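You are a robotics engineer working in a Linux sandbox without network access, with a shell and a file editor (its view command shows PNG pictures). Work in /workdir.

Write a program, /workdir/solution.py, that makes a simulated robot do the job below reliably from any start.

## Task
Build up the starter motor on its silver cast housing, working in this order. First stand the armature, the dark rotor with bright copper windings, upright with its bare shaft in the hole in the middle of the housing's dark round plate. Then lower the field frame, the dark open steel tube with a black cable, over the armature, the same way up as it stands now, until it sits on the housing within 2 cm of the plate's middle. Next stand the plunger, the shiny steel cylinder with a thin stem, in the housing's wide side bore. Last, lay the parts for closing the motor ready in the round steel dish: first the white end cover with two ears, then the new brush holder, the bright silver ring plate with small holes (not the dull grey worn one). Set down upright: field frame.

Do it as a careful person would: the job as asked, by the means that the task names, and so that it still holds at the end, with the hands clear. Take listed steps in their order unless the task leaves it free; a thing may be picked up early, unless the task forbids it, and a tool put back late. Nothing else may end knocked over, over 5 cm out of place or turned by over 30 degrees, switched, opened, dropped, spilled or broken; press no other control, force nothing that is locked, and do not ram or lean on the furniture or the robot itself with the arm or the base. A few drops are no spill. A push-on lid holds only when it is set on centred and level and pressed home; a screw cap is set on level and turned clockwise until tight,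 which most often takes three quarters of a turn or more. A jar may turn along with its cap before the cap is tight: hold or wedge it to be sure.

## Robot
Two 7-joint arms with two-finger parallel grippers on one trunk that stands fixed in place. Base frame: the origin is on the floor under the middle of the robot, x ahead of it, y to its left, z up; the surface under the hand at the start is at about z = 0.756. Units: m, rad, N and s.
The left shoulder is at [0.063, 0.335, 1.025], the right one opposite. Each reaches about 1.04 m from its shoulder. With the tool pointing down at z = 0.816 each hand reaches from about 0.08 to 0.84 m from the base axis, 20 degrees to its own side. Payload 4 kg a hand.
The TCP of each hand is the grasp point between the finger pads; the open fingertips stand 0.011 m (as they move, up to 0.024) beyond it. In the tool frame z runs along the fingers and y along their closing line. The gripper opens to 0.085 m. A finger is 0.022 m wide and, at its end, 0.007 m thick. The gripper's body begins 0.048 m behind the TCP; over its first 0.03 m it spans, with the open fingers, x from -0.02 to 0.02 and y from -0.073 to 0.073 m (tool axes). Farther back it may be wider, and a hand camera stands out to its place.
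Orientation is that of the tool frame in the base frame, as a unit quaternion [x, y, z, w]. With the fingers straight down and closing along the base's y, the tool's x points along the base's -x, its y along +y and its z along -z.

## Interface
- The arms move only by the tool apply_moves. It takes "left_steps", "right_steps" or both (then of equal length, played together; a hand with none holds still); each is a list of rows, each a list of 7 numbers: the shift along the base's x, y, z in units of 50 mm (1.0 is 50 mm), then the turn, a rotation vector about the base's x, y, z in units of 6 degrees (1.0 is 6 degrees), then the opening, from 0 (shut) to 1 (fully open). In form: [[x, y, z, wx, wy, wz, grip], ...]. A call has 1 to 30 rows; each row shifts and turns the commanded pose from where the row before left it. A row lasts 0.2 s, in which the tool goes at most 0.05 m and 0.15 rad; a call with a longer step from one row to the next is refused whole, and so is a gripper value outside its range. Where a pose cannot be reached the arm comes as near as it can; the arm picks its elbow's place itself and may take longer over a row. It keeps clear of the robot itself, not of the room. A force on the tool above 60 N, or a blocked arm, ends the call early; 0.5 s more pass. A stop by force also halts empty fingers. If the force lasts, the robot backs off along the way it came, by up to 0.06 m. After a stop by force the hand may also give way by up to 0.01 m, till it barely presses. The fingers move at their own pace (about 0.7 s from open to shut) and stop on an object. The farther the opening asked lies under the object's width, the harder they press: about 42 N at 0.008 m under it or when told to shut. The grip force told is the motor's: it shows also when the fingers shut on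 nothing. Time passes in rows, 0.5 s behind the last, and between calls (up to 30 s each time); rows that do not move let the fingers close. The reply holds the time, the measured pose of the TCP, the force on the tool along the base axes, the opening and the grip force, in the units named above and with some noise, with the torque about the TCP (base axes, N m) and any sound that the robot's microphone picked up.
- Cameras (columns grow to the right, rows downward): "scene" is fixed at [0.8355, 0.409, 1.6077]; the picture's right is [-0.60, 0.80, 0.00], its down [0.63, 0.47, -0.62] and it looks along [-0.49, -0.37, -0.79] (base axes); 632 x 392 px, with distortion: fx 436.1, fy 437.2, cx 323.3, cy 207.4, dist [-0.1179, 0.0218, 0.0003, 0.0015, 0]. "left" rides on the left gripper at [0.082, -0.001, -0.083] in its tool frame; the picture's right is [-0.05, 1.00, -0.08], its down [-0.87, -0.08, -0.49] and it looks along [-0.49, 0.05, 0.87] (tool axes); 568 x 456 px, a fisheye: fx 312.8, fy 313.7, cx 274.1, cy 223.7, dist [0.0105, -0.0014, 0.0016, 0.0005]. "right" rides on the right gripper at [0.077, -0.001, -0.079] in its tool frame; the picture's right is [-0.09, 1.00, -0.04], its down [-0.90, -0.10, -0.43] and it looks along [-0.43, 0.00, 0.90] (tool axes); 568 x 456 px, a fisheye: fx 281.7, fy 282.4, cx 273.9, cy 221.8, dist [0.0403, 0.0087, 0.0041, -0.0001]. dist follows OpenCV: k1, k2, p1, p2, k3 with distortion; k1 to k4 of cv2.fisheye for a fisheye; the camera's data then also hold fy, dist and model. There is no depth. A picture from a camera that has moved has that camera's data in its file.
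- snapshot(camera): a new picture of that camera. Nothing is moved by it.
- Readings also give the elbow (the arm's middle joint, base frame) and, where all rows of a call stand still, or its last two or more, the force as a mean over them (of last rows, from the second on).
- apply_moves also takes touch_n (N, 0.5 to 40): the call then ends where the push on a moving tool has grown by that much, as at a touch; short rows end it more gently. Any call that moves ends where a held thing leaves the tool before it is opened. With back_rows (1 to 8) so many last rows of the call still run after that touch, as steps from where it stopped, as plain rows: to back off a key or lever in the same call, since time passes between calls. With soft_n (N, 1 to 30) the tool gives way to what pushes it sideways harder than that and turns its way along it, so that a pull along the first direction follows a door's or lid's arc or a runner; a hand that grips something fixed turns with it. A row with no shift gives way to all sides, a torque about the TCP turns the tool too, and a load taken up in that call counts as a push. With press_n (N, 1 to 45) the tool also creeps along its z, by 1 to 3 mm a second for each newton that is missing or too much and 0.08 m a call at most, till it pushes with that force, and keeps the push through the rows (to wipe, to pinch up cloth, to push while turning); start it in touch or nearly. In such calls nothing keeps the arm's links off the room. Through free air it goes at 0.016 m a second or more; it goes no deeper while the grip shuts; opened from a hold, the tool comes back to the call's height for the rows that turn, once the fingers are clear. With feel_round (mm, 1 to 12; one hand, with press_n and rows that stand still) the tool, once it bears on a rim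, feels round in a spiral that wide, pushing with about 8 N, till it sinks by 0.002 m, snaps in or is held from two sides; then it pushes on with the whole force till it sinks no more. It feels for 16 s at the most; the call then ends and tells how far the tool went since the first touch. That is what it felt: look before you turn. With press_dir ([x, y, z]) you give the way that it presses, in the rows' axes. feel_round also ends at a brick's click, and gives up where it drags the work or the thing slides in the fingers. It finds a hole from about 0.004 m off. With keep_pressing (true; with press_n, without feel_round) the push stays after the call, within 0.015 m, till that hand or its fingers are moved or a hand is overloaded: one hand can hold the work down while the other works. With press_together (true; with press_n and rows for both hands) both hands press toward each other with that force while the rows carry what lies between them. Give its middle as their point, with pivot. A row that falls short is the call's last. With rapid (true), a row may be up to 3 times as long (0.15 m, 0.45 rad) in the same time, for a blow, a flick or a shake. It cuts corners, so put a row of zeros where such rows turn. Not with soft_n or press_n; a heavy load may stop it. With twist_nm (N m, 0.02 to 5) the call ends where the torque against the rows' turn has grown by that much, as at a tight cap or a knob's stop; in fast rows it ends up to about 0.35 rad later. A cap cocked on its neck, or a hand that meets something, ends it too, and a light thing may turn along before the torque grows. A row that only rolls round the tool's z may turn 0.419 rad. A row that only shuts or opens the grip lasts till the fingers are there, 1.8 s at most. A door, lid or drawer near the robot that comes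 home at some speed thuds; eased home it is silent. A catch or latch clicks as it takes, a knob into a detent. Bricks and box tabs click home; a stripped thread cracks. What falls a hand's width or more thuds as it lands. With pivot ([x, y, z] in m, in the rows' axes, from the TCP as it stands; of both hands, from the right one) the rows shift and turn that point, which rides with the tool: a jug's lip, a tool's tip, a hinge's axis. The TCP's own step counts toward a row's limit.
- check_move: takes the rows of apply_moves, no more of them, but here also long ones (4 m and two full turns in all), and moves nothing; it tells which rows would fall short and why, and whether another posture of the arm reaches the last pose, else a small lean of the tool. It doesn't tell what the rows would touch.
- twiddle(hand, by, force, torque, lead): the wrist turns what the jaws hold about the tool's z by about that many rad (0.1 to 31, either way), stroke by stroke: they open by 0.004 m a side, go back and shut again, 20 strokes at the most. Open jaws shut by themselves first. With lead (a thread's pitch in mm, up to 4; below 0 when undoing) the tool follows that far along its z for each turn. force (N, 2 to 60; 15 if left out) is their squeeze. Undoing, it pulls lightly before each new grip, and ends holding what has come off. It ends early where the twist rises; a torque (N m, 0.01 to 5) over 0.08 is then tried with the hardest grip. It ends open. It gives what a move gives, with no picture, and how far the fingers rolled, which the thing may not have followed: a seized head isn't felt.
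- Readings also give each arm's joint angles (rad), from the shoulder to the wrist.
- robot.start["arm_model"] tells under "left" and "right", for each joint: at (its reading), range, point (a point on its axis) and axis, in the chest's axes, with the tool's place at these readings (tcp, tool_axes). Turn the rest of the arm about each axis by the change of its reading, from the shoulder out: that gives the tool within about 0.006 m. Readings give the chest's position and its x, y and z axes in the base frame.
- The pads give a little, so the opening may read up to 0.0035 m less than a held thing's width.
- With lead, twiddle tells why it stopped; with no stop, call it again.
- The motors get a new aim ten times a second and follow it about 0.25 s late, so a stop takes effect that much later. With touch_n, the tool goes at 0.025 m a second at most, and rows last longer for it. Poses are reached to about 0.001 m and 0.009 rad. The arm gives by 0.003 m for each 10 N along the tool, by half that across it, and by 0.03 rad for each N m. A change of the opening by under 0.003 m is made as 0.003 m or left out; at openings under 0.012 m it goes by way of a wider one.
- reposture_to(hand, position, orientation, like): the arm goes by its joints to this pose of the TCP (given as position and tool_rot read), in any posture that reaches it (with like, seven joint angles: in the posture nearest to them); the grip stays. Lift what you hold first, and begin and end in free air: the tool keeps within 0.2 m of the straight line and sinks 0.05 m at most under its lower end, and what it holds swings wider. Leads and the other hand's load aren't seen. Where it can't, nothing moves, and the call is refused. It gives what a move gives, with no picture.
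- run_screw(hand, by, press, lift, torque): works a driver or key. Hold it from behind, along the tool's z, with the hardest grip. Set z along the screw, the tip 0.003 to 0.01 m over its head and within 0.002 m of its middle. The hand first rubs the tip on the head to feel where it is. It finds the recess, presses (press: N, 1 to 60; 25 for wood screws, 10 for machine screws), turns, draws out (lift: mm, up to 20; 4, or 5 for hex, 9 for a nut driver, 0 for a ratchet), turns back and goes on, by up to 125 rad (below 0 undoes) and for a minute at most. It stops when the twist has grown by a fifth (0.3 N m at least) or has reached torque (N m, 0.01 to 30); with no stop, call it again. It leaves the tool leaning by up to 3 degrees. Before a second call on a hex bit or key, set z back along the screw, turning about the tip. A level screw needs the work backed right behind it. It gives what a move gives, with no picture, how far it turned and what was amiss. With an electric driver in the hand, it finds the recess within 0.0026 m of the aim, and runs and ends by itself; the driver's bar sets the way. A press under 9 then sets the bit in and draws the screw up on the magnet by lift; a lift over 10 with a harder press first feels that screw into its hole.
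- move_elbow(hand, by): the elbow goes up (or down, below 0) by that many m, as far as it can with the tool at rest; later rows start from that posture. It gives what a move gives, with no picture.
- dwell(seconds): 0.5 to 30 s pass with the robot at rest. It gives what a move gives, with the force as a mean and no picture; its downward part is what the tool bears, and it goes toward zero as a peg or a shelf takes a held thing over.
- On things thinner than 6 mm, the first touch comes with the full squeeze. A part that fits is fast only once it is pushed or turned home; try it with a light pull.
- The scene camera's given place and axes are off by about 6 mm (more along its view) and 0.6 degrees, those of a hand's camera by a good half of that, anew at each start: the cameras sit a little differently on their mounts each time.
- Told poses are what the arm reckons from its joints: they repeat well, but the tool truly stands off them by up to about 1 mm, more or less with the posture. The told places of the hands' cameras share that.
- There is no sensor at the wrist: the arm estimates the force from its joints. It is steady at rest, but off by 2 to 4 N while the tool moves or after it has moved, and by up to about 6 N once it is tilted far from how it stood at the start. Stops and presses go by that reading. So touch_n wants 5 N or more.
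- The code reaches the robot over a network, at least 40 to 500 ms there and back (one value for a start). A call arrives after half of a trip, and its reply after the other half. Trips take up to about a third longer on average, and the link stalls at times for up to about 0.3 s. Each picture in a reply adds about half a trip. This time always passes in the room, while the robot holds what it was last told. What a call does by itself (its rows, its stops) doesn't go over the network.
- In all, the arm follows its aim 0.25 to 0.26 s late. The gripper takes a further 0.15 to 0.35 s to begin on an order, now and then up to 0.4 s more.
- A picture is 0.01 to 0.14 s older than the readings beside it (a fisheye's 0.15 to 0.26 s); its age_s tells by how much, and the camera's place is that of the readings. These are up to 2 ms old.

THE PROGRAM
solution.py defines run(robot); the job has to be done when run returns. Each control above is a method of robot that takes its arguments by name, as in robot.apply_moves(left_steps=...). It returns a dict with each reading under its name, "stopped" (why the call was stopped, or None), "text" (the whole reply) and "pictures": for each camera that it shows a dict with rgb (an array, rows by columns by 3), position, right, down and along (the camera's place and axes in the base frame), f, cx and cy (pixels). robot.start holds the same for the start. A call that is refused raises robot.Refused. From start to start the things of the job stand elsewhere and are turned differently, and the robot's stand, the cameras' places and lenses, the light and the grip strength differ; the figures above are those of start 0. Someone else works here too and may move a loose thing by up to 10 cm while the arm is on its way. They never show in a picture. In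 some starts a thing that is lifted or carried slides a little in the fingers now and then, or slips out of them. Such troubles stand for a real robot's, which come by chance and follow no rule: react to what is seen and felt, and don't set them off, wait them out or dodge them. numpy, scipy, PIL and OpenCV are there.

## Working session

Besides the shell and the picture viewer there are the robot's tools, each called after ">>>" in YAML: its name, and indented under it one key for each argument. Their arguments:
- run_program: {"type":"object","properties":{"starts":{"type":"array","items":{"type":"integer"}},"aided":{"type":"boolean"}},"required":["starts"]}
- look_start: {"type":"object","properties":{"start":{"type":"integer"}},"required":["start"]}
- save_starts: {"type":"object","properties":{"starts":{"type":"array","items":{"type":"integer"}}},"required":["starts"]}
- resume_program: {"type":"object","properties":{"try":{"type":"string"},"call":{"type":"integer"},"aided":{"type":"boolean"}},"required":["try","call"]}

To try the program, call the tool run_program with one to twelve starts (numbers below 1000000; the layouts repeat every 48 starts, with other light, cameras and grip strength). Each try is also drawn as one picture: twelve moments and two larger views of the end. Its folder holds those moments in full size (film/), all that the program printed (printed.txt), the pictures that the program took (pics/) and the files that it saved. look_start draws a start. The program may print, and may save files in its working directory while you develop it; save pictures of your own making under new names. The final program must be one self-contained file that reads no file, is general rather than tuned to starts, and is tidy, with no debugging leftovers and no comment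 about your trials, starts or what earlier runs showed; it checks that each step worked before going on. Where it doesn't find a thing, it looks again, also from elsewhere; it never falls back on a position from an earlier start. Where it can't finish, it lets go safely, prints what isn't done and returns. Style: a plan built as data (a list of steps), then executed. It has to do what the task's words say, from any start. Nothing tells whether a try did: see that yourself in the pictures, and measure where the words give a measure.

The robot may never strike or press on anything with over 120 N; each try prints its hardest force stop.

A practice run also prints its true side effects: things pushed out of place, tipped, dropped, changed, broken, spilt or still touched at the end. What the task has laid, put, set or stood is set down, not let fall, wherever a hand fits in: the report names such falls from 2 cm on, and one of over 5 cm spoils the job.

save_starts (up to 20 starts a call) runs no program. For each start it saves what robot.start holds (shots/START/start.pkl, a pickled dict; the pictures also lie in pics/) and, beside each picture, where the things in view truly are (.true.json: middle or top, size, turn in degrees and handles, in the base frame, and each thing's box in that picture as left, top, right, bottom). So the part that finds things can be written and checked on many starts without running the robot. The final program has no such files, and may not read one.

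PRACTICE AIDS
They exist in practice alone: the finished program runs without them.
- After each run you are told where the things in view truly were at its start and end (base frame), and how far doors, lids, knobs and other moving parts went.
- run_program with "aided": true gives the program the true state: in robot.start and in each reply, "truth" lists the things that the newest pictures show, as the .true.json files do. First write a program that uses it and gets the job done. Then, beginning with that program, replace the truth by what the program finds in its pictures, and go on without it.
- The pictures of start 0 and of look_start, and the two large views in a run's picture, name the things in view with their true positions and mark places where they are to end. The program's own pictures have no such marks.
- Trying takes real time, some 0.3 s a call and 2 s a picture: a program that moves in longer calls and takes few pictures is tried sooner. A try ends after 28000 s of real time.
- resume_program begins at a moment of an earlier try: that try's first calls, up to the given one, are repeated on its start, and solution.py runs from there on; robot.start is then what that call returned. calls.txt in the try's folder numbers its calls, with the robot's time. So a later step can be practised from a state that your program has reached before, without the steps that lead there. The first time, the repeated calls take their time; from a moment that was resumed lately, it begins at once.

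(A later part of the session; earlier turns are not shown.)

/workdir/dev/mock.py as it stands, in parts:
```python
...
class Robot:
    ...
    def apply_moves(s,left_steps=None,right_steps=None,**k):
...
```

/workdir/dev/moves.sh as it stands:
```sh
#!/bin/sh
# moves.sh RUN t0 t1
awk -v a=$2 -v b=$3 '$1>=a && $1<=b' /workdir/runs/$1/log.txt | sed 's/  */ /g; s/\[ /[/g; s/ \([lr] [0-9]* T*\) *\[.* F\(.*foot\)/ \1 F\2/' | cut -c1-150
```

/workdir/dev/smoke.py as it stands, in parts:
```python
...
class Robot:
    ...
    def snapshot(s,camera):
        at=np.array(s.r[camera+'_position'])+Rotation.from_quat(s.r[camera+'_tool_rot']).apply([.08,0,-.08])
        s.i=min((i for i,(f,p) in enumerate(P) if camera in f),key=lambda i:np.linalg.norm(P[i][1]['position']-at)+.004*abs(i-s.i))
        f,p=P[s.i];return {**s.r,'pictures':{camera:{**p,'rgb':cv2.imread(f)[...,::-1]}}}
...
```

>>> run_program:
  starts: [58,108,110,111,113,114,115,119]
  aided: true

```text
start 58: the program ran to its end; ended at 415 s after 214 calls; force stops 0; side effects: none; picture: runs/036_start58/film.png
truly, at the start (base frame, m): armature middle [0.548, -0.314, 0.872], turned -156.0 degrees; housing bearing bore top [0.594, -0.126, 0.807], turned -91.0 degrees; field frame middle [0.602, 0.248, 0.834], turned 85.0 degrees; field frame seat top [0.594, -0.126, 0.849], turned -91.0 degrees; solenoid plunger middle [0.461, -0.22, 0.778], turned -89.0 degrees; end cover middle [0.488, 0.426, 0.786], turned 165.0 degrees; screw dish top [0.459, 0.246, 0.781], turned -77.0 degrees; brush holder middle [0.467, 0.088, 0.776], turned -109.0 degrees; drive housing middle [0.577, -0.079, 0.81], turned -91.0 degrees; shift lever middle [0.555, -0.029, 0.802], turned to -0.0 degrees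 (shut 0.0, open 25.0); number three carbon brush middle [0.474, 0.107, 0.775], slid to -0.0 (shut 0.0, open 0.007); steel parts dish middle [0.459, 0.246, 0.788], turned -77.0 degrees; number two carbon brush middle [0.487, 0.081, 0.775], slid to -0.0 (shut 0.0, open 0.007); field lead middle [0.647, 0.295, 0.808]
truly, at the end (base frame, m): armature middle [0.595, -0.126, 0.912], turned -141.0 degrees; housing bearing bore top [0.594, -0.126, 0.807], turned -91.0 degrees; field frame middle [0.601, -0.123, 0.916], turned 26.0 degrees; field frame seat top [0.594, -0.126, 0.849], turned -91.0 degrees; solenoid plunger middle [0.552, -0.019, 0.836], turned -68.0 degrees; plunger bore top [0.552, -0.019, 0.785], turned -91.0 degrees; end cover middle [0.45, 0.263, 0.8], turned -167.0 degrees; screw dish top [0.459, 0.246, 0.781], turned -77.0 degrees; brush holder middle [0.472, 0.222, 0.81], turned -139.0 degrees; empty pail handle middle [0.487, 0.665, 0.908], turned to -0.0 degrees (shut 0.0, open 236.0); empty pail middle [0.539, 0.615, 0.879], turned 136.0 degrees; number four carbon brush middle [0.459, 0.234, 0.82], slid to -0.0 (shut 0.0, open 0.007)
truly, parts that move: shift lever turns from 0 (shut) to 25 (open) degrees: -0 at the start, -0 to -0 on the way, -0 at the end; number three carbon brush slides from 0 (shut) to 7 (open) mm: -0 at the start, -0 to -0 on the way, -0 at the end; number two carbon brush slides from 0 (shut) to 7 (open) mm: -0 at the start, -0 to -0 on the way, -0 at the end; number one carbon brush slides from 0 (shut) to 7 (open) mm: -0 at the start, -0 to -0 on the way, -0 at the end; number four carbon brush slides from 0 (shut) to 7 (open) mm: -0 at the start, -0 to -0 on the way, -0 at the end; empty pail handle turns from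 0 (shut) to 236 (open) degrees: -0 at the start, -0 to -0 on the way, -0 at the end
done: stand the armature in the hole of the housing's plate
done: lower the field frame over the armature
done: stand the plunger in the side bore
lay the end cover in the dish: the fingers did not close on the end cover
done: lay the end cover in the dish
done: lay the new brush holder in the dish

start 108: the program ran to its end; ended at 424 s after 204 calls; force stops 0; side effects: none; picture: runs/036_start108/film.png
truly, at the start (base frame, m): armature middle [0.542, -0.502, 0.869], turned 31.0 degrees; housing bearing bore top [0.569, -0.111, 0.803], turned -88.0 degrees; field frame middle [0.554, 0.124, 0.831], turned 94.0 degrees; field frame seat top [0.569, -0.111, 0.845], turned -88.0 degrees; solenoid plunger middle [0.439, -0.21, 0.775], turned -87.0 degrees; end cover middle [0.639, 0.32, 0.782], turned -95.0 degrees; screw dish top [0.463, 0.336, 0.777], turned 165.0 degrees; brush holder middle [0.399, 0.001, 0.773], turned -118.0 degrees; field lead middle [0.59, 0.178, 0.804]; drive housing middle [0.55, -0.065, 0.806], turned -88.0 degrees; steel parts dish middle [0.463, 0.336, 0.784], turned 165.0 degrees
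truly, at the end (base frame, m): armature middle [0.57, -0.111, 0.909], turned 62.0 degrees; housing bearing bore top [0.569, -0.111, 0.803], turned -89.0 degrees; field frame middle [0.576, -0.106, 0.913], turned 40.0 degrees; field frame seat top [0.569, -0.111, 0.845], turned -89.0 degrees; solenoid plunger middle [0.523, -0.005, 0.832], turned -66.0 degrees; plunger bore top [0.523, -0.005, 0.781], turned -89.0 degrees; end cover middle [0.452, 0.354, 0.796], turned -137.0 degrees; screw dish top [0.462, 0.338, 0.777], turned 166.0 degrees; brush holder middle [0.476, 0.314, 0.806], turned -137.0 degrees; empty pail middle [0.46, 0.724, 0.879], turned 107.0 degrees; empty pail handle middle [0.438, 0.796, 0.909], turned to -0.0 degrees (shut 0.0, open 236.0); number four carbon brush middle [0.462, 0.325, 0.816], slid to -0.0 (shut 0.0, open 0.007); number three carbon brush middle [0.49, 0.328, 0.809], slid to -0.0 (shut 0.0, open 0.007); number one carbon brush middle [0.46, 0.3, 0.801], slid to -0.0 (shut 0.0, open 0.007); steel parts dish middle [0.462, 0.338, 0.784], turned 166.0 degrees; nut driver middle [0.617, 0.516, 0.777], turned -85.0 degrees
truly, parts that move: shift lever turns from 0 (shut) to 25 (open) degrees: -0 at the start, -0 to -0 on the way, -0 at the end; number two carbon brush slides from 0 (shut) to 7 (open) mm: -0 at the start, -0 to -0 on the way, -0 at the end; number one carbon brush slides from 0 (shut) to 7 (open) mm: -0 at the start, -0 to -0 on the way, -0 at the end; number four carbon brush slides from 0 (shut) to 7 (open) mm: -0 at the start, -0 to -0 on the way, -0 at the end; empty pail handle turns from 0 (shut) to 236 (open) degrees: -0 at the start, -0 to -0 on the way, -0 at the end; number three carbon brush slides from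 0 (shut) to 7 (open) mm: -0 at the start, -0 to -0 on the way, -0 at the end
done: stand the armature in the hole of the housing's plate
done: lower the field frame over the armature
done: stand the plunger in the side bore
done: lay the end cover in the dish
done: lay the new brush holder in the dish

start 110: the program ran to its end; ended at 546 s after 251 calls; force stops 0; side effects: none; picture: runs/036_start110/film.png
truly, at the start (base frame, m): armature middle [0.581, -0.334, 0.862], turned -6.0 degrees; housing bearing bore top [0.547, -0.11, 0.797], turned -86.0 degrees; field frame middle [0.519, 0.163, 0.824], turned -107.0 degrees; field frame seat top [0.547, -0.11, 0.839], turned -86.0 degrees; solenoid plunger middle [0.421, -0.214, 0.768], turned -85.0 degrees; plunger bore top [0.497, -0.006, 0.775], turned -86.0 degrees; end cover middle [0.594, 0.282, 0.776], turned -160.0 degrees; screw dish top [0.388, 0.334, 0.771], turned 87.0 degrees; brush holder middle [0.4, 0.136, 0.766], turned -60.0 degrees; field lead middle [0.465, 0.125, 0.798]; number three carbon brush middle [0.389, 0.154, 0.765], slid to -0.0 (shut 0.0, open 0.007); number two carbon brush middle [0.418, 0.146, 0.765], slid to -0.0 (shut 0.0, open 0.007); steel parts dish middle [0.388, 0.334, 0.778], turned 87.0 degrees; shift lever middle [0.501, -0.016, 0.792], turned to -0.0 degrees (shut 0.0, open 25.0)
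truly, at the end (base frame, m): armature middle [0.549, -0.112, 0.903], turned 10.0 degrees; housing bearing bore top [0.547, -0.11, 0.797], turned -86.0 degrees; field frame middle [0.556, -0.119, 0.909], turned -52.0 degrees; field frame seat top [0.547, -0.11, 0.839], turned -86.0 degrees; solenoid plunger middle [0.496, -0.007, 0.826], turned -63.0 degrees; plunger bore top [0.497, -0.007, 0.775], turned -86.0 degrees; end cover middle [0.378, 0.351, 0.79], turned -167.0 degrees; screw dish top [0.388, 0.334, 0.771], turned 87.0 degrees; brush holder middle [0.401, 0.31, 0.797], turned -97.0 degrees; empty pail handle middle [0.376, 0.698, 0.906], turned to -0.0 degrees (shut 0.0, open 236.0); empty pail middle [0.445, 0.664, 0.876], turned 154.0 degrees; number three carbon brush middle [0.403, 0.33, 0.805], slid to -0.0 (shut 0.0, open 0.007); number four carbon brush middle [0.382, 0.309, 0.805], slid to -0.0 (shut 0.0, open 0.007); number two carbon brush middle [0.42, 0.313, 0.787], slid to -0.0 (shut 0.0, open 0.007); steel parts dish middle [0.388, 0.334, 0.778], turned 87.0 degrees; number one carbon brush middle [0.399, 0.292, 0.787], slid to -0.0 (shut 0.0, open 0.007)
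truly, parts that move: number three carbon brush slides from 0 (shut) to 7 (open) mm: -0 at the start, -0 to -0 on the way, -0 at the end; number two carbon brush slides from 0 (shut) to 7 (open) mm: -0 at the start, -0 to -0 on the way, -0 at the end; shift lever turns from 0 (shut) to 25 (open) degrees: -0 at the start, -0 to -0 on the way, -0 at the end; number four carbon brush slides from 0 (shut) to 7 (open) mm: -0 at the start, -0 to -0 on the way, -0 at the end; empty pail handle turns from 0 (shut) to 236 (open) degrees: -0 at the start, -0 to -0 on the way, -0 at the end; number one carbon brush slides from 0 (shut) to 7 (open) mm: -0 at the start, -0 to -0 on the way, -0 at the end; impact wrench anvil turns from 0 (shut) to 360 (open) degrees: 0 at the start, 0 to 0 on the way, 0 at the end
done: stand the armature in the hole of the housing's plate
done: lower the field frame over the armature
done: stand the plunger in the side bore
lay the end cover in the dish: the end cover is not where it was
done: lay the end cover in the dish
done: lay the new brush holder in the dish

start 111: the program ran to its end; ended at 442 s after 208 calls; force stops 0; side effects: none; picture: runs/036_start111/film.png
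truly, at the start (base frame, m): armature middle [0.425, -0.419, 0.863], turned -114.0 degrees; housing bearing bore top [0.575, -0.166, 0.797], turned -91.0 degrees; field frame middle [0.562, 0.09, 0.825], turned -17.0 degrees; field frame seat top [0.575, -0.166, 0.839], turned -91.0 degrees; solenoid plunger middle [0.442, -0.26, 0.769], turned -89.0 degrees; plunger bore top [0.533, -0.058, 0.775], turned -91.0 degrees; end cover middle [0.666, 0.258, 0.776], turned -105.0 degrees; screw dish top [0.437, 0.258, 0.771], turned -180.0 degrees; brush holder middle [0.435, 0.036, 0.767], turned 128.0 degrees; steel parts dish middle [0.437, 0.258, 0.778], turned -180.0 degrees; number one carbon brush middle [0.422, 0.053, 0.766], slid to -0.0 (shut 0.0, open 0.007); drive housing middle [0.558, -0.119, 0.8], turned -91.0 degrees; number four carbon brush middle [0.451, 0.049, 0.766], slid to -0.0 (shut 0.0, open 0.007); field lead middle [0.599, 0.036, 0.799]; shift lever middle [0.537, -0.068, 0.792], turned to -0.0 degrees (shut 0.0, open 25.0)
truly, at the end (base frame, m): armature middle [0.576, -0.165, 0.903], turned -68.0 degrees; housing bearing bore top [0.575, -0.166, 0.797], turned -91.0 degrees; field frame middle [0.582, -0.17, 0.907], turned -36.0 degrees; field frame seat top [0.575, -0.166, 0.839], turned -91.0 degrees; solenoid plunger middle [0.533, -0.06, 0.826], turned -69.0 degrees; plunger bore top [0.533, -0.058, 0.775], turned -91.0 degrees; end cover middle [0.425, 0.276, 0.79], turned -135.0 degrees; screw dish top [0.435, 0.26, 0.771], turned 179.0 degrees; brush holder middle [0.448, 0.236, 0.797], turned 77.0 degrees; empty pail middle [0.528, 0.652, 0.872], turned 82.0 degrees; empty pail handle middle [0.539, 0.726, 0.901], turned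 to -0.0 degrees (shut 0.0, open 236.0); number one carbon brush middle [0.452, 0.255, 0.806], slid to -0.0 (shut 0.0, open 0.007); field lead middle [0.6, -0.232, 0.88]; number two carbon brush middle [0.429, 0.237, 0.805], slid to -0.0 (shut 0.0, open 0.007)
truly, parts that move: number one carbon brush slides from 0 (shut) to 7 (open) mm: -0 at the start, -0 to -0 on the way, -0 at the end; number four carbon brush slides from 0 (shut) to 7 (open) mm: -0 at the start, -0 to -0 on the way, -0 at the end; shift lever turns from 0 (shut) to 25 (open) degrees: -0 at the start, -0 to -0 on the way, -0 at the end; number two carbon brush slides from 0 (shut) to 7 (open) mm: -0 at the start, -0 to -0 on the way, -0 at the end; number three carbon brush slides from 0 (shut) to 7 (open) mm: -0 at the start, -0 to -0 on the way, -0 at the end; empty pail handle turns from 0 (shut) to 236 (open) degrees: -0 at the start, -0 to -0 on the way, -0 at the end
done: stand the armature in the hole of the housing's plate
done: lower the field frame over the armature
done: stand the plunger in the side bore
done: lay the end cover in the dish
done: lay the new brush holder in the dish

start 113: the program ran to its end; ended at 444 s after 219 calls; force stops 0; side effects: none; picture: runs/036_start113/film.png
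truly, at the start (base frame, m): armature middle [0.402, -0.505, 0.858], turned 64.0 degrees; housing bearing bore top [0.549, -0.196, 0.793], turned -95.0 degrees; field frame middle [0.587, 0.079, 0.82], turned -95.0 degrees; field frame seat top [0.549, -0.196, 0.835], turned -95.0 degrees; solenoid plunger middle [0.408, -0.279, 0.764], turned -94.0 degrees; end cover middle [0.84, 0.309, 0.772], turned 38.0 degrees; screw dish top [0.503, 0.265, 0.767], turned 169.0 degrees; brush holder middle [0.438, 0.029, 0.762], turned -112.0 degrees; drive housing middle [0.535, -0.148, 0.796], turned -95.0 degrees; field lead middle [0.541, 0.032, 0.794]; number three carbon brush middle [0.446, 0.049, 0.761], slid to -0.0 (shut 0.0, open 0.007); shift lever middle [0.517, -0.095, 0.788], turned to -0.0 degrees (shut 0.0, open 25.0); steel parts dish middle [0.503, 0.265, 0.774], turned 169.0 degrees; foil seal middle [0.731, -0.514, 0.822], its own corners [[0.723, -0.478, 0.821], [0.703, -0.54, 0.822], [0.739, -0.551, 0.821], [0.759, -0.489, 0.822]], 100% lying open
truly, at the end (base frame, m): armature middle [0.549, -0.196, 0.898], turned 95.0 degrees; housing bearing bore top [0.549, -0.196, 0.793], turned -95.0 degrees; field frame middle [0.554, -0.203, 0.902], turned -51.0 degrees; field frame seat top [0.549, -0.196, 0.835], turned -95.0 degrees; solenoid plunger middle [0.514, -0.085, 0.822], turned -72.0 degrees; plunger bore top [0.515, -0.085, 0.771], turned -95.0 degrees; end cover middle [0.493, 0.283, 0.786], turned 43.0 degrees; screw dish top [0.503, 0.266, 0.767], turned 169.0 degrees; brush holder middle [0.517, 0.242, 0.796], turned -143.0 degrees; empty pail handle middle [0.503, 0.708, 0.892], turned to -0.0 degrees (shut 0.0, open 236.0); empty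 pail middle [0.534, 0.643, 0.864], turned 115.0 degrees; field lead middle [0.555, -0.267, 0.875]; number four carbon brush middle [0.506, 0.256, 0.806], slid to -0.0 (shut 0.0, open 0.007)
truly, parts that move: number three carbon brush slides from 0 (shut) to 7 (open) mm: -0 at the start, -0 to -0 on the way, -0 at the end; shift lever turns from 0 (shut) to 25 (open) degrees: -0 at the start, -0 to -0 on the way, -0 at the end; number two carbon brush slides from 0 (shut) to 7 (open) mm: -0 at the start, -0 to -0 on the way, -0 at the end; number one carbon brush slides from 0 (shut) to 7 (open) mm: -0 at the start, -0 to -0 on the way, -0 at the end; number four carbon brush slides from 0 (shut) to 7 (open) mm: -0 at the start, -0 to -0 on the way, -0 at the end; empty pail handle turns from 0 (shut) to 236 (open) degrees: -0 at the start, -0 to -0 on the way, -0 at the end; impact wrench anvil turns from 0 (shut) to 360 (open) degrees: 0 at the start, 0 to 0 on the way, 0 at the end
done: stand the armature in the hole of the housing's plate
done: lower the field frame over the armature
done: stand the plunger in the side bore
lay the end cover in the dish: the fingers did not close on the end cover
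done: lay the end cover in the dish
done: lay the new brush holder in the dish

start 114: the program ran to its end; ended at 411 s after 193 calls; force stops 0; side effects: none; picture: runs/036_start114/film.png
truly, at the start (base frame, m): armature middle [0.457, -0.305, 0.861], turned -174.0 degrees; housing bearing bore top [0.608, -0.091, 0.796], turned -85.0 degrees; field frame middle [0.609, 0.181, 0.823], turned 91.0 degrees; field frame seat top [0.608, -0.091, 0.838], turned -85.0 degrees; solenoid plunger middle [0.483, -0.197, 0.767], turned -84.0 degrees; plunger bore top [0.556, 0.012, 0.774], turned -85.0 degrees; end cover middle [0.649, 0.335, 0.775], turned -76.0 degrees; screw dish top [0.471, 0.403, 0.77], turned -50.0 degrees; brush holder middle [0.484, 0.121, 0.765], turned 110.0 degrees; number two carbon brush middle [0.464, 0.113, 0.764], slid to -0.0 (shut 0.0, open 0.007); field lead middle [0.649, 0.233, 0.797]; drive housing middle [0.586, -0.046, 0.799], turned -85.0 degrees; steel parts dish middle [0.471, 0.403, 0.777], turned -50.0 degrees
truly, at the end (base frame, m): armature middle [0.607, -0.09, 0.901], turned -129.0 degrees; housing bearing bore top [0.607, -0.091, 0.796], turned -85.0 degrees; field frame middle [0.614, -0.086, 0.905], turned 41.0 degrees; field frame seat top [0.607, -0.091, 0.838], turned -85.0 degrees; solenoid plunger middle [0.555, 0.012, 0.825], turned -63.0 degrees; plunger bore top [0.556, 0.012, 0.774], turned -85.0 degrees; end cover middle [0.462, 0.42, 0.789], turned -136.0 degrees; screw dish top [0.471, 0.403, 0.77], turned -50.0 degrees; brush holder middle [0.484, 0.38, 0.796], turned 59.0 degrees; empty pail handle middle [0.482, 0.718, 0.902], turned to -0.0 degrees (shut 0.0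, open 236.0); empty pail middle [0.47, 0.643, 0.872], turned 81.0 degrees; number two carbon brush middle [0.466, 0.386, 0.804], slid to -0.0 (shut 0.0, open 0.007); number one carbon brush middle [0.493, 0.396, 0.804], slid to -0.0 (shut 0.0, open 0.007); steel parts dish middle [0.471, 0.403, 0.777], turned -50.0 degrees; number three carbon brush middle [0.474, 0.364, 0.786], slid to -0.0 (shut 0.0, open 0.007); number four carbon brush middle [0.502, 0.374, 0.786], slid to -0.0 (shut 0.0, open 0.007)
truly, parts that move: number two carbon brush slides from 0 (shut) to 7 (open) mm: -0 at the start, -0 to -0 on the way, -0 at the end; number four carbon brush slides from 0 (shut) to 7 (open) mm: -0 at the start, -0 to -0 on the way, -0 at the end; number three carbon brush slides from 0 (shut) to 7 (open) mm: -0 at the start, -0 to -0 on the way, -0 at the end; shift lever turns from 0 (shut) to 25 (open) degrees: -0 at the start, -0 to -0 on the way, -0 at the end; number one carbon brush slides from 0 (shut) to 7 (open) mm: -0 at the start, -0 to -0 on the way, -0 at the end; empty pail handle turns from 0 (shut) to 236 (open) degrees: -0 at the start, -0 to -0 on the way, -0 at the end
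done: stand the armature in the hole of the housing's plate
done: lower the field frame over the armature
done: stand the plunger in the side bore
done: lay the end cover in the dish
done: lay the new brush holder in the dish

start 115: the program ran to its end; ended at 414 s after 207 calls; force stops 0; side effects: none; picture: runs/036_start115/film.png
truly, at the start (base frame, m): armature middle [0.525, -0.443, 0.869], turned -163.0 degrees; housing bearing bore top [0.544, -0.106, 0.804], turned -92.0 degrees; field frame middle [0.543, 0.165, 0.831], turned -92.0 degrees; field frame seat top [0.544, -0.106, 0.846], turned -92.0 degrees; solenoid plunger middle [0.409, -0.197, 0.775], turned -90.0 degrees; end cover middle [0.778, 0.375, 0.783], turned -100.0 degrees; screw dish top [0.406, 0.36, 0.778], turned -73.0 degrees; brush holder middle [0.422, 0.166, 0.773], turned 8.0 degrees; drive housing middle [0.528, -0.058, 0.807], turned -92.0 degrees; field lead middle [0.501, 0.115, 0.805]; number two carbon brush middle [0.42, 0.187, 0.772], slid to -0.0 (shut 0.0, open 0.007); number one carbon brush middle [0.443, 0.169, 0.772], slid to -0.0 (shut 0.0, open 0.007)
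truly, at the end (base frame, m): armature middle [0.545, -0.106, 0.909], turned -134.0 degrees; housing bearing bore top [0.545, -0.106, 0.804], turned -92.0 degrees; field frame middle [0.551, -0.111, 0.913], turned -50.0 degrees; field frame seat top [0.545, -0.106, 0.846], turned -92.0 degrees; solenoid plunger middle [0.504, 0.002, 0.833], turned -68.0 degrees; plunger bore top [0.504, 0.002, 0.782], turned -92.0 degrees; end cover middle [0.395, 0.376, 0.797], turned 14.0 degrees; screw dish top [0.405, 0.36, 0.778], turned -73.0 degrees; brush holder middle [0.419, 0.337, 0.804], turned -16.0 degrees; empty pail middle [0.538, 0.685, 0.887], turned 73.0 degrees; empty pail handle middle [0.561, 0.761, 0.918], turned to -0.0 degrees (shut 0.0, open 236.0); number two carbon brush middle [0.428, 0.354, 0.812], slid to -0.0 (shut 0.0, open 0.007); number three carbon brush middle [0.401, 0.343, 0.812], slid to -0.0 (shut 0.0, open 0.007); steel parts dish middle [0.405, 0.36, 0.785], turned -73.0 degrees; number one carbon brush middle [0.437, 0.332, 0.794], slid to -0.0 (shut 0.0, open 0.007); number four carbon brush middle [0.41, 0.321, 0.794], slid to -0.0 (shut 0.0, open 0.007)
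truly, parts that move: number two carbon brush slides from 0 (shut) to 7 (open) mm: -0 at the start, -0 to -0 on the way, -0 at the end; number one carbon brush slides from 0 (shut) to 7 (open) mm: -0 at the start, -0 to -0 on the way, -0 at the end; shift lever turns from 0 (shut) to 25 (open) degrees: -0 at the start, -0 to -0 on the way, -0 at the end; number three carbon brush slides from 0 (shut) to 7 (open) mm: -0 at the start, -0 to -0 on the way, -0 at the end; empty pail handle turns from 0 (shut) to 236 (open) degrees: -0 at the start, -0 to -0 on the way, -0 at the end; number four carbon brush slides from 0 (shut) to 7 (open) mm: -0 at the start, -0 to -0 on the way, -0 at the end; impact wrench anvil turns from 0 (shut) to 360 (open) degrees: 0 at the start, 0 to 0 on the way, 0 at the end; impact wrench trigger slides from 0 (shut) to 7 (open) mm: -0 at the start, -0 to -0 on the way, -0 at the end
done: stand the armature in the hole of the housing's plate
done: lower the field frame over the armature
done: stand the plunger in the side bore
done: lay the end cover in the dish
done: lay the new brush holder in the dish

start 119: the program ran to its end; ended at 442 s after 208 calls; force stops 0; side effects: none; picture: runs/036_start119/film.png
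truly, at the start (base frame, m): armature middle [0.417, -0.388, 0.868], turned -16.0 degrees; housing bearing bore top [0.553, -0.099, 0.803], turned -93.0 degrees; field frame middle [0.54, 0.126, 0.83], turned -1.0 degrees; field frame seat top [0.553, -0.099, 0.845], turned -93.0 degrees; solenoid plunger middle [0.416, -0.188, 0.774], turned -91.0 degrees; end cover middle [0.641, 0.296, 0.782], turned -33.0 degrees; screw dish top [0.444, 0.332, 0.777], turned 176.0 degrees; brush holder middle [0.391, 0.121, 0.772], turned -8.0 degrees; number two carbon brush middle [0.394, 0.141, 0.771], slid to -0.0 (shut 0.0, open 0.007); steel parts dish middle [0.444, 0.332, 0.784], turned 176.0 degrees; field lead middle [0.59, 0.084, 0.804]; drive housing middle [0.537, -0.052, 0.806], turned -93.0 degrees
truly, at the end (base frame, m): armature middle [0.554, -0.099, 0.908], turned 28.0 degrees; housing bearing bore top [0.553, -0.099, 0.803], turned -93.0 degrees; field frame middle [0.561, -0.096, 0.912], turned 26.0 degrees; field frame seat top [0.553, -0.099, 0.845], turned -93.0 degrees; solenoid plunger middle [0.515, 0.01, 0.832], turned -69.0 degrees; plunger bore top [0.515, 0.01, 0.781], turned -93.0 degrees; end cover middle [0.434, 0.35, 0.796], turned 15.0 degrees; screw dish top [0.443, 0.333, 0.777], turned 176.0 degrees; brush holder middle [0.456, 0.307, 0.804], turned -31.0 degrees; empty pail middle [0.531, 0.72, 0.889], turned 94.0 degrees; empty pail handle middle [0.526, 0.802, 0.921], turned to -0.0 degrees (shut 0.0, open 236.0); number three carbon brush middle [0.44, 0.318, 0.812], slid to -0.0 (shut 0.0, open 0.007); number two carbon brush middle [0.47, 0.321, 0.812], slid to -0.0 (shut 0.0, open 0.007); steel parts dish middle [0.443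, 0.333, 0.784], turned 176.0 degrees; number four carbon brush middle [0.443, 0.295, 0.793], slid to -0.0 (shut 0.0, open 0.007); number one carbon brush middle [0.472, 0.298, 0.793], slid to -0.0 (shut 0.0, open 0.007)
truly, parts that move: number two carbon brush slides from 0 (shut) to 7 (open) mm: -0 at the start, -0 to -0 on the way, -0 at the end; number one carbon brush slides from 0 (shut) to 7 (open) mm: -0 at the start, -0 to -0 on the way, -0 at the end; number four carbon brush slides from 0 (shut) to 7 (open) mm: -0 at the start, -0 to -0 on the way, -0 at the end; shift lever turns from 0 (shut) to 25 (open) degrees: -0 at the start, -0 to -0 on the way, -0 at the end; number three carbon brush slides from 0 (shut) to 7 (open) mm: -0 at the start, -0 to -0 on the way, -0 at the end; empty pail handle turns from 0 (shut) to 236 (open) degrees: -0 at the start, -0 to -0 on the way, -0 at the end
done: stand the armature in the hole of the housing's plate
done: lower the field frame over the armature
done: stand the plunger in the side bore
done: lay the end cover in the dish
done: lay the new brush holder in the dish
```

```bash
cd /workdir/dev && for r in ../runs/036*; do echo $(basename $r) $(grep "ERROR" $r/log.txt | awk '{print $NF}') tilt $(grep -A1 "settle field frame" $r/log.txt | tail -1 | sed 's/.*\] \(.*\[\)/\1/'); done; grep -n "STEP" ../runs/036_start110/log.txt; T=$(grep "STEP 2" ../runs/036_start110/log.txt | awk '{print $1}'); ./moves.sh 036_start110 $(python3 -c "print($T-100)") $T | grep -v look | tail -62
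```

```text
036_start108 0.22 0.19 0.46 0.17 0.18 tilt 40.0 0 [0.845, 0.98]
036_start110 0.23 0.62 0.11 0.12 0.32 tilt -52.0 2 [0.84, 0.979]
036_start111 0.1 0.05 0.26 0.15 0.23 tilt -36.0 0 [0.839, 0.974]
036_start113 0.26 0.28 0.18 0.39 0.07 tilt -51.0 0 [0.835, 0.97]
036_start114 0.19 0.24 0.13 0.14 0.23 tilt 41.0 0 [0.838, 0.973]
036_start115 0.25 0.35 0.12 0.32 0.21 tilt -50.0 0 [0.846, 0.981]
036_start119 0.12 0.47 0.15 0.16 0.45 tilt 26.0 0 [0.845, 0.98]
036_start58 0.18 0.13 0.17 0.12 0.13 tilt 26.0 0 [0.849, 0.984]
51:  68.5 STEP 0 armature call 34
91: 156.3 STEP 1 field frame call 66
174: 288.9 STEP 2 plunger call 134
237: 393.7 STEP 3 end cover call 186
285: 491.5 STEP 4 brush holder call 227
 197.4 l 32  F [-1.9 0.5 -16.1] w76.7 e1/67 foot [545.7 -108.8 1043.7] z[0.4 -0.4 57.3] x-75 
 202.4 r 16 [474. -241.9 1099.5] z[23.6 40.5 -33. ] x59 F [2.1 3.3 -1.7] w85.3 e0/69 
 202.4 confirm housing [0.68] [-0.2 0.6 -0. ]
 202.4 TRUTH field frame seat [0.547, -0.11, 0.839] -86.0
 202.4 hold [-78.3 0.8 74.9] z[42.6 -0.2 -38.3] x60 -> [-85.3 0.9 81.6] z[42.4 -0.2 -38.5] x60 [0.52, 0.5, 0.5, 0.47, 0.47, 0.44]
 202.4 TRUTH field frame [0.553, -0.116, 1.102] -52.0 1 [1.034, 1.17]
 206.8 l 4 T F [-1.3 0.2 -14.8] w76.7 e1/67 foot [546.2 -108.5 1018.7] z[-0.2 0. 57.3] x-75 
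 208.3 l 3  F [-1.5 0.5 -15.2] w76.7 e1/67 foot [546.3 -110.4 1019. ] z[0.2 0.2 57.3] x-75 
 209.7 l 3  F [-1. 1.4 -15.5] w76.7 e1/67 foot [546.1 -108.9 1019. ] z[0.2 0.2 57.3] x-75 
 221.7 l 44 T F [-0.5 -0.4 -15.2] w76.7 e9/62 foot [546.8 -109.1 843.8] z[-0.1 0.3 57.3] x-75 
 223.6 l 16 T F [-0.3 -0.1 -12.1] w76.7 e9/62 foot [546.4 -109.4 843.4] z[-0.1 0.5 57.3] x-75 touch
 225.6 l 6  F [-1.1 0. -16.3] w76.7 e8/62 foot [546.9 -109.3 849.1] z[-0.1 0.3 57.3] x-75 
 225.6 hold [-85.3 0.9 81.6] z[42.4 -0.2 -38.5] x60 -> [-88.2 0.4 76.6] z[44.2 -0.2 -36.5] x62 [0.61, 0.61, 0.6, 0.59, 0.59, 0.59]
 225.6 TRUTH field frame [0.553, -0.116, 0.916] -52.0 1 [0.848, 0.985]
 229.8 l 4  F [-4.2 0. -17. ] w76.7 e8/62 foot [543. -106.8 848.6] z[2.7 -1. 57.2] x-75 
 231.5 l 4  F [-4.3 1.1 -15.5] w76.7 e7/62 foot [544.7 -108. 848.5] z[2.7 -1.1 57.2] x-75 
 232.9 l 3  F [-4.7 1.3 -16.4] w76.7 e7/62 foot [545.1 -108.6 848.6] z[2.8 -1.1 57.2] x-75 
 234.0 l 1 T F [-4.6 0.9 -15. ] w76.7 e8/62 foot [546.6 -109.2 845.5] z[2.6 -1. 57.2] x-75 
 236.2 l 18 T F [-4.8 0.3 -11.1] w76.7 e8/62 foot [547. -109.5 843.9] z[2.4 -1. 57.2] x-75 touch
 238.3 l 6  F [-5.6 0.1 -17.1] w76.7 e8/62 foot [547. -109.1 847.9] z[2.5 -0.9 57.2] x-75 
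 238.3 hold [-88.2 0.4 76.6] z[44.2 -0.2 -36.5] x62 -> [-88.4 0.4 77.2] z[44.3 -0.2 -36.4] x62 [0.7, 0.68, 0.64, 0.63, 0.63, 0.59]
 238.3 TRUTH field frame [0.557, -0.118, 0.914] -51.0 2 [0.844, 0.983]
 242.2 l 3  F [-3.9 1. -15.7] w76.7 e8/62 foot [546.5 -110.1 847.3] z[2.6 -1. 57.2] x-75 
 243.3 l 1 T F [-2.9 0.7 -15.4] w76.7 e8/62 foot [546.6 -110.6 846.3] z[2.4 -0.9 57.2] x-75 
 245.5 l 18 T F [-3.6 1.2 -12.3] w76.7 e8/62 foot [546.7 -110.5 844.1] z[2.4 -0.8 57.2] x-75 touch
 248.3 l 6  F [-3.6 2.2 -16. ] w76.7 e8/62 foot [547.1 -110.4 849. ] z[2.5 -1. 57.2] x-75 
 248.3 hold [-88.4 0.4 77.2] z[44.3 -0.2 -36.4] x62 -> [-88.6 0.5 76.6] z[44.4 -0.2 -36.2] x62 [0.72, 0.71, 0.65, 0.63, 0.6, 0.59]
 248.3 TRUTH field frame [0.556, -0.119, 0.915] -51.0 2 [0.846, 0.985]
 253.2 l 4  F [-1.2 -0.1 -16. ] w76.7 e12/61 foot [547.9 -108.6 849.3] z[-0. -0.1 57.3] x-75 
 254.7 l 3  F [-0.9 0.8 -15.6] w76.7 e12/61 foot [545.8 -108.3 849.1] z[-0. -0. 57.3] x-75 
 256.2 l 3  F [-0.9 0.4 -15.1] w76.7 e12/61 foot [546.8 -107.8 849.6] z[-0. -0. 57.3] x-75 
 257.4 l 2 T F [-0.9 -0.1 -15.4] w76.7 e12/61 foot [546.8 -108.6 845.2] z[-0. -0. 57.3] x-75 
 259.2 l 17 T F [0. 0.4 -10.2] w76.7 e12/61 foot [547.3 -108. 844.3] z[-0. -0. 57.3] x-75 touch
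 261.3 l 6  F [-0.7 0.7 -15.7] w76.7 e12/61 foot [547.6 -108.3 850.4] z[-0. -0. 57.3] x-75 
 261.3 hold [-88.6 0.5 76.6] z[44.4 -0.2 -36.2] x62 -> [-91.1 0.7 72.4] z[45.7 -0.2 -34.5] x63 [0.64, 0.64, 0.63, 0.61, 0.58, 0.58]
 261.3 TRUTH field frame [0.554, -0.116, 0.917] -52.0 1 [0.849, 0.985]
 265.4 l 4  F [-2.3 1.5 -16.3] w76.7 e11/61 foot [543.5 -107.8 850. ] z[2.1 -1.2 57.2] x-75 
 267.1 l 4  F [-3.9 2.4 -15.6] w76.7 e11/61 foot [543.9 -108.3 849.5] z[2.3 -1.3 57.2] x-75 
 268.5 l 3  F [-2.8 3.1 -16.1] w76.7 e11/61 foot [544.7 -109.4 849.7] z[2.3 -1.3 57.2] x-75 
 269.8 l 2 T F [-3.1 2.6 -14.7] w76.7 e11/61 foot [545.1 -110.3 845.7] z[2.2 -1.1 57.2] x-75 
 271.8 l 18 T F [-2.8 2.2 -11.3] w76.7 e12/61 foot [545.7 -110.8 844.6] z[1.9 -1.1 57.3] x-75 touch
 273.9 l 6  F [-2.5 1.5 -16.3] w76.7 e11/61 foot [545.6 -111.1 849.6] z[2.1 -0.9 57.3] x-75 
 273.9 hold [-91.1 0.7 72.4] z[45.7 -0.2 -34.5] x63 -> [-91.7 0.6 73. ] z[45.8 -0.2 -34.4] x63 [0.74, 0.73, 0.65, 0.65, 0.64, 0.61]
 273.9 TRUTH field frame [0.555, -0.119, 0.915] -51.0 2 [0.846, 0.984]
 277.6 l 3  F [-3.3 0.7 -16.2] w76.7 e11/61 foot [547.5 -109.9 849.1] z[2.3 -1. 57.2] x-75 
 278.9 l 2 T F [-4.9 1.7 -14.1] w76.7 e11/61 foot [547.1 -110.4 845.2] z[2.4 -0.9 57.2] x-75 
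 281.0 l 18 T F [-2.6 0.1 -10.4] w76.7 e12/61 foot [547.5 -110.2 843.2] z[2.1 -0.9 57.3] x-75 touch
 284.2 l 4 [548.3 -109.9 958.4] z[40.4 -19.1 -35.9] x-26 F [-2.5 1. 0.4] w80.6 e12/60 
 286.3 l 4 [548.1 -110.3 958.4] z[40.4 -19.1 -35.9] x-26 F [-2.4 0.9 0.4] w85.3 e12/60 
 288.9 l 9 [549.3 -111.4 1023.3] z[40.4 -19.1 -35.9] x-26 F [-1.8 -0.3 0.5] w85.3 e7/64 
 288.9 settle field frame [544.8 -111.5 838. ] z[4.9 0.8 57.1] x-75 [0.62, 0.56, 0.5, 0.48, 0.48, 0.47] 0.4s
 288.9 TRUTH field frame [0.556, -0.119, 0.909] -52.0 2 [0.84, 0.979]
 288.9 ERROR field frame 0.62
 288.9 STEP 2 plunger call 134
```

View /workdir/runs/036_start110/film.png

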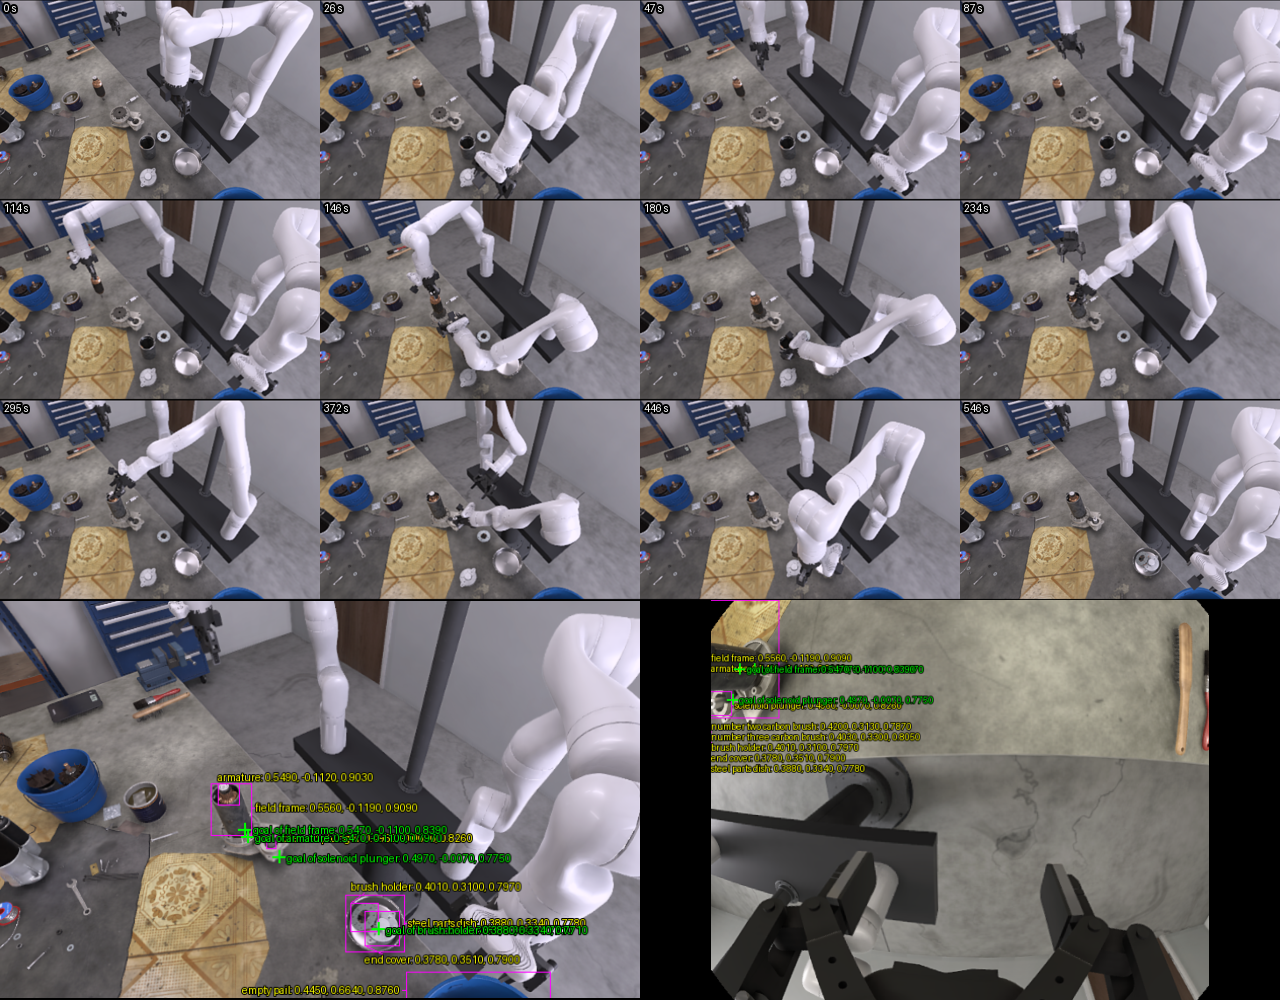

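```bash
cd /workdir/dev && grep " 22[1-5]\.[0-9] s\| 281.0 s" ../runs/036_start110/calls.txt; cat > ../solution.py <<'E'
def run(robot):
    def show(r):
        print(r['t'], r['left_position'], r['left_wrist_force'], r['left_gripper_width'], r.get('stopped'), [(t['name'], t.get('centre', t.get('top')), t.get('yaw'), t.get('foot_top_z')) for t in r.get('truth', []) if t['name'] in ('field frame', 'field frame seat')])
    show(robot.start)
    r = robot.apply_moves(left_steps=[[0]*6+[62/85]]*3, press_n=8, press_dir=[0, 0, -1], feel_round=4)
    show(r); print(r['text'][:300])
    show({**r, **robot.snapshot(camera='right')})
E
```

```text
92 221.7 s apply_moves
93 223.6 s apply_moves
94 225.6 s apply_moves
129 281.0 s apply_moves
```

>>> resume_program:
  try: "036_start110"
  call: 93
  aided: true

```text
start 110: the program ran to its end; ended at 241 s after 2 calls; force stops 0; side effects: field frame is still touched; picture: runs/037_start110/film.png
truly, at the start (base frame, m): armature middle [0.581, -0.334, 0.862], turned -6.0 degrees; housing bearing bore top [0.547, -0.11, 0.797], turned -86.0 degrees; field frame middle [0.519, 0.163, 0.824], turned -107.0 degrees; field frame seat top [0.547, -0.11, 0.839], turned -86.0 degrees; solenoid plunger middle [0.421, -0.214, 0.768], turned -85.0 degrees; plunger bore top [0.497, -0.006, 0.775], turned -86.0 degrees; end cover middle [0.594, 0.282, 0.776], turned -160.0 degrees; screw dish top [0.388, 0.334, 0.771], turned 87.0 degrees; brush holder middle [0.4, 0.136, 0.766], turned -60.0 degrees; field lead middle [0.465, 0.125, 0.798]; number three carbon brush middle [0.389, 0.154, 0.765], slid to -0.0 (shut 0.0, open 0.007); number two carbon brush middle [0.418, 0.146, 0.765], slid to -0.0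 (shut 0.0, open 0.007); steel parts dish middle [0.388, 0.334, 0.778], turned 87.0 degrees; shift lever middle [0.501, -0.016, 0.792], turned to -0.0 degrees (shut 0.0, open 25.0)
truly, at the end (base frame, m): armature middle [0.546, -0.11, 0.903], turned 9.0 degrees; housing bearing bore top [0.547, -0.111, 0.797], turned -87.0 degrees; field frame middle [0.549, -0.116, 0.907], turned -52.0 degrees; field frame seat top [0.547, -0.111, 0.839], turned -87.0 degrees; solenoid plunger middle [0.421, -0.214, 0.768], turned -85.0 degrees; end cover middle [0.594, 0.282, 0.776], turned -160.0 degrees; screw dish top [0.388, 0.334, 0.771], turned 87.0 degrees; brush holder middle [0.4, 0.136, 0.766], turned -60.0 degrees; field lead middle [0.549, -0.181, 0.881]; drive housing middle [0.526, -0.065, 0.8], turned -87.0 degrees; shift lever middle [0.501, -0.016, 0.792], turned to -0.0 degrees (shut 0.0, open 25.0); six by eighty-five millimetre hex bolt middle [0.756, -0.265, 0.761], turned 81.0 degrees; foil seal middle [0.775, -0.398, 0.826], its own corners [[0.761, -0.363, 0.825], [0.752, -0.427, 0.826], [0.789, -0.433, 0.825], [0.799, -0.368, 0.826]], 100% lying open; grease tin middle [0.763, -0.396, 0.801], turned -86.0 degrees; emery strip middle [0.841, -0.362, 0.76], its own corners [[0.797, -0.338, 0.758], [0.85, -0.412, 0.757], [0.886, -0.386, 0.76], [0.833, -0.313, 0.762]], 100% lying open
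truly, parts that move: number three carbon brush slides from 0 (shut) to 7 (open) mm: -0 at the start, -0 to -0 on the way, -0 at the end; number two carbon brush slides from 0 (shut) to 7 (open) mm: -0 at the start, -0 to -0 on the way, -0 at the end; shift lever turns from 0 (shut) to 25 (open) degrees: -0 at the start, -0 to -0 on the way, -0 at the end; empty pail handle turns from 0 (shut) to 236 (open) degrees: -0 at the start, -0 to -0 on the way, -0 at the end
223.6 [0.5439, -0.1064, 0.9613] [-0.3, -0.1, -12.1] 0.0767 stopped in row 5 (left hand): the force on the tool changed by as much as was asked; the commanded pose now lies on the row's line, as far along as the tool got [('field frame', [0.553, -0.116, 0.911], -52.0, [0.842, 0.979]), ('field frame seat', [0.547, -0.11, 0.839], -86.0, None)]
240.8 [0.5394, -0.1064, 0.9587] [1.7, -1.5, -6.1] 0.0767 None [('field frame', [0.549, -0.116, 0.907], -52.0, [0.839, 0.976]), ('field frame seat', [0.547, -0.111, 0.839], -87.0, None)]
t: 240.8
left_position: [0.5394, -0.1064, 0.9587]
left_tool_rot: [0.893, -0.203, 0.391, 0.089]
left_wrist_force: [1.7, -1.5, -6.1]
left_mean force: [-0.95, 0.1, -7.27]
left_ft_torque: [-0.14, -0.02, 0.12]
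left_gripper_width: 0.0767
left_grip_force: 28.6
left_joint angles: [1.278, 0.567, 0.569, 1.838
240.8 [0.5394, -0.1064, 0.9587] [1.7, -1.5, -6.1] 0.0767 None [('field frame', [0.549, -0.116, 0.907], -52.0, [0.839, 0.976]), ('field frame seat', [0.547, -0.111, 0.839], -87.0, None)]
```

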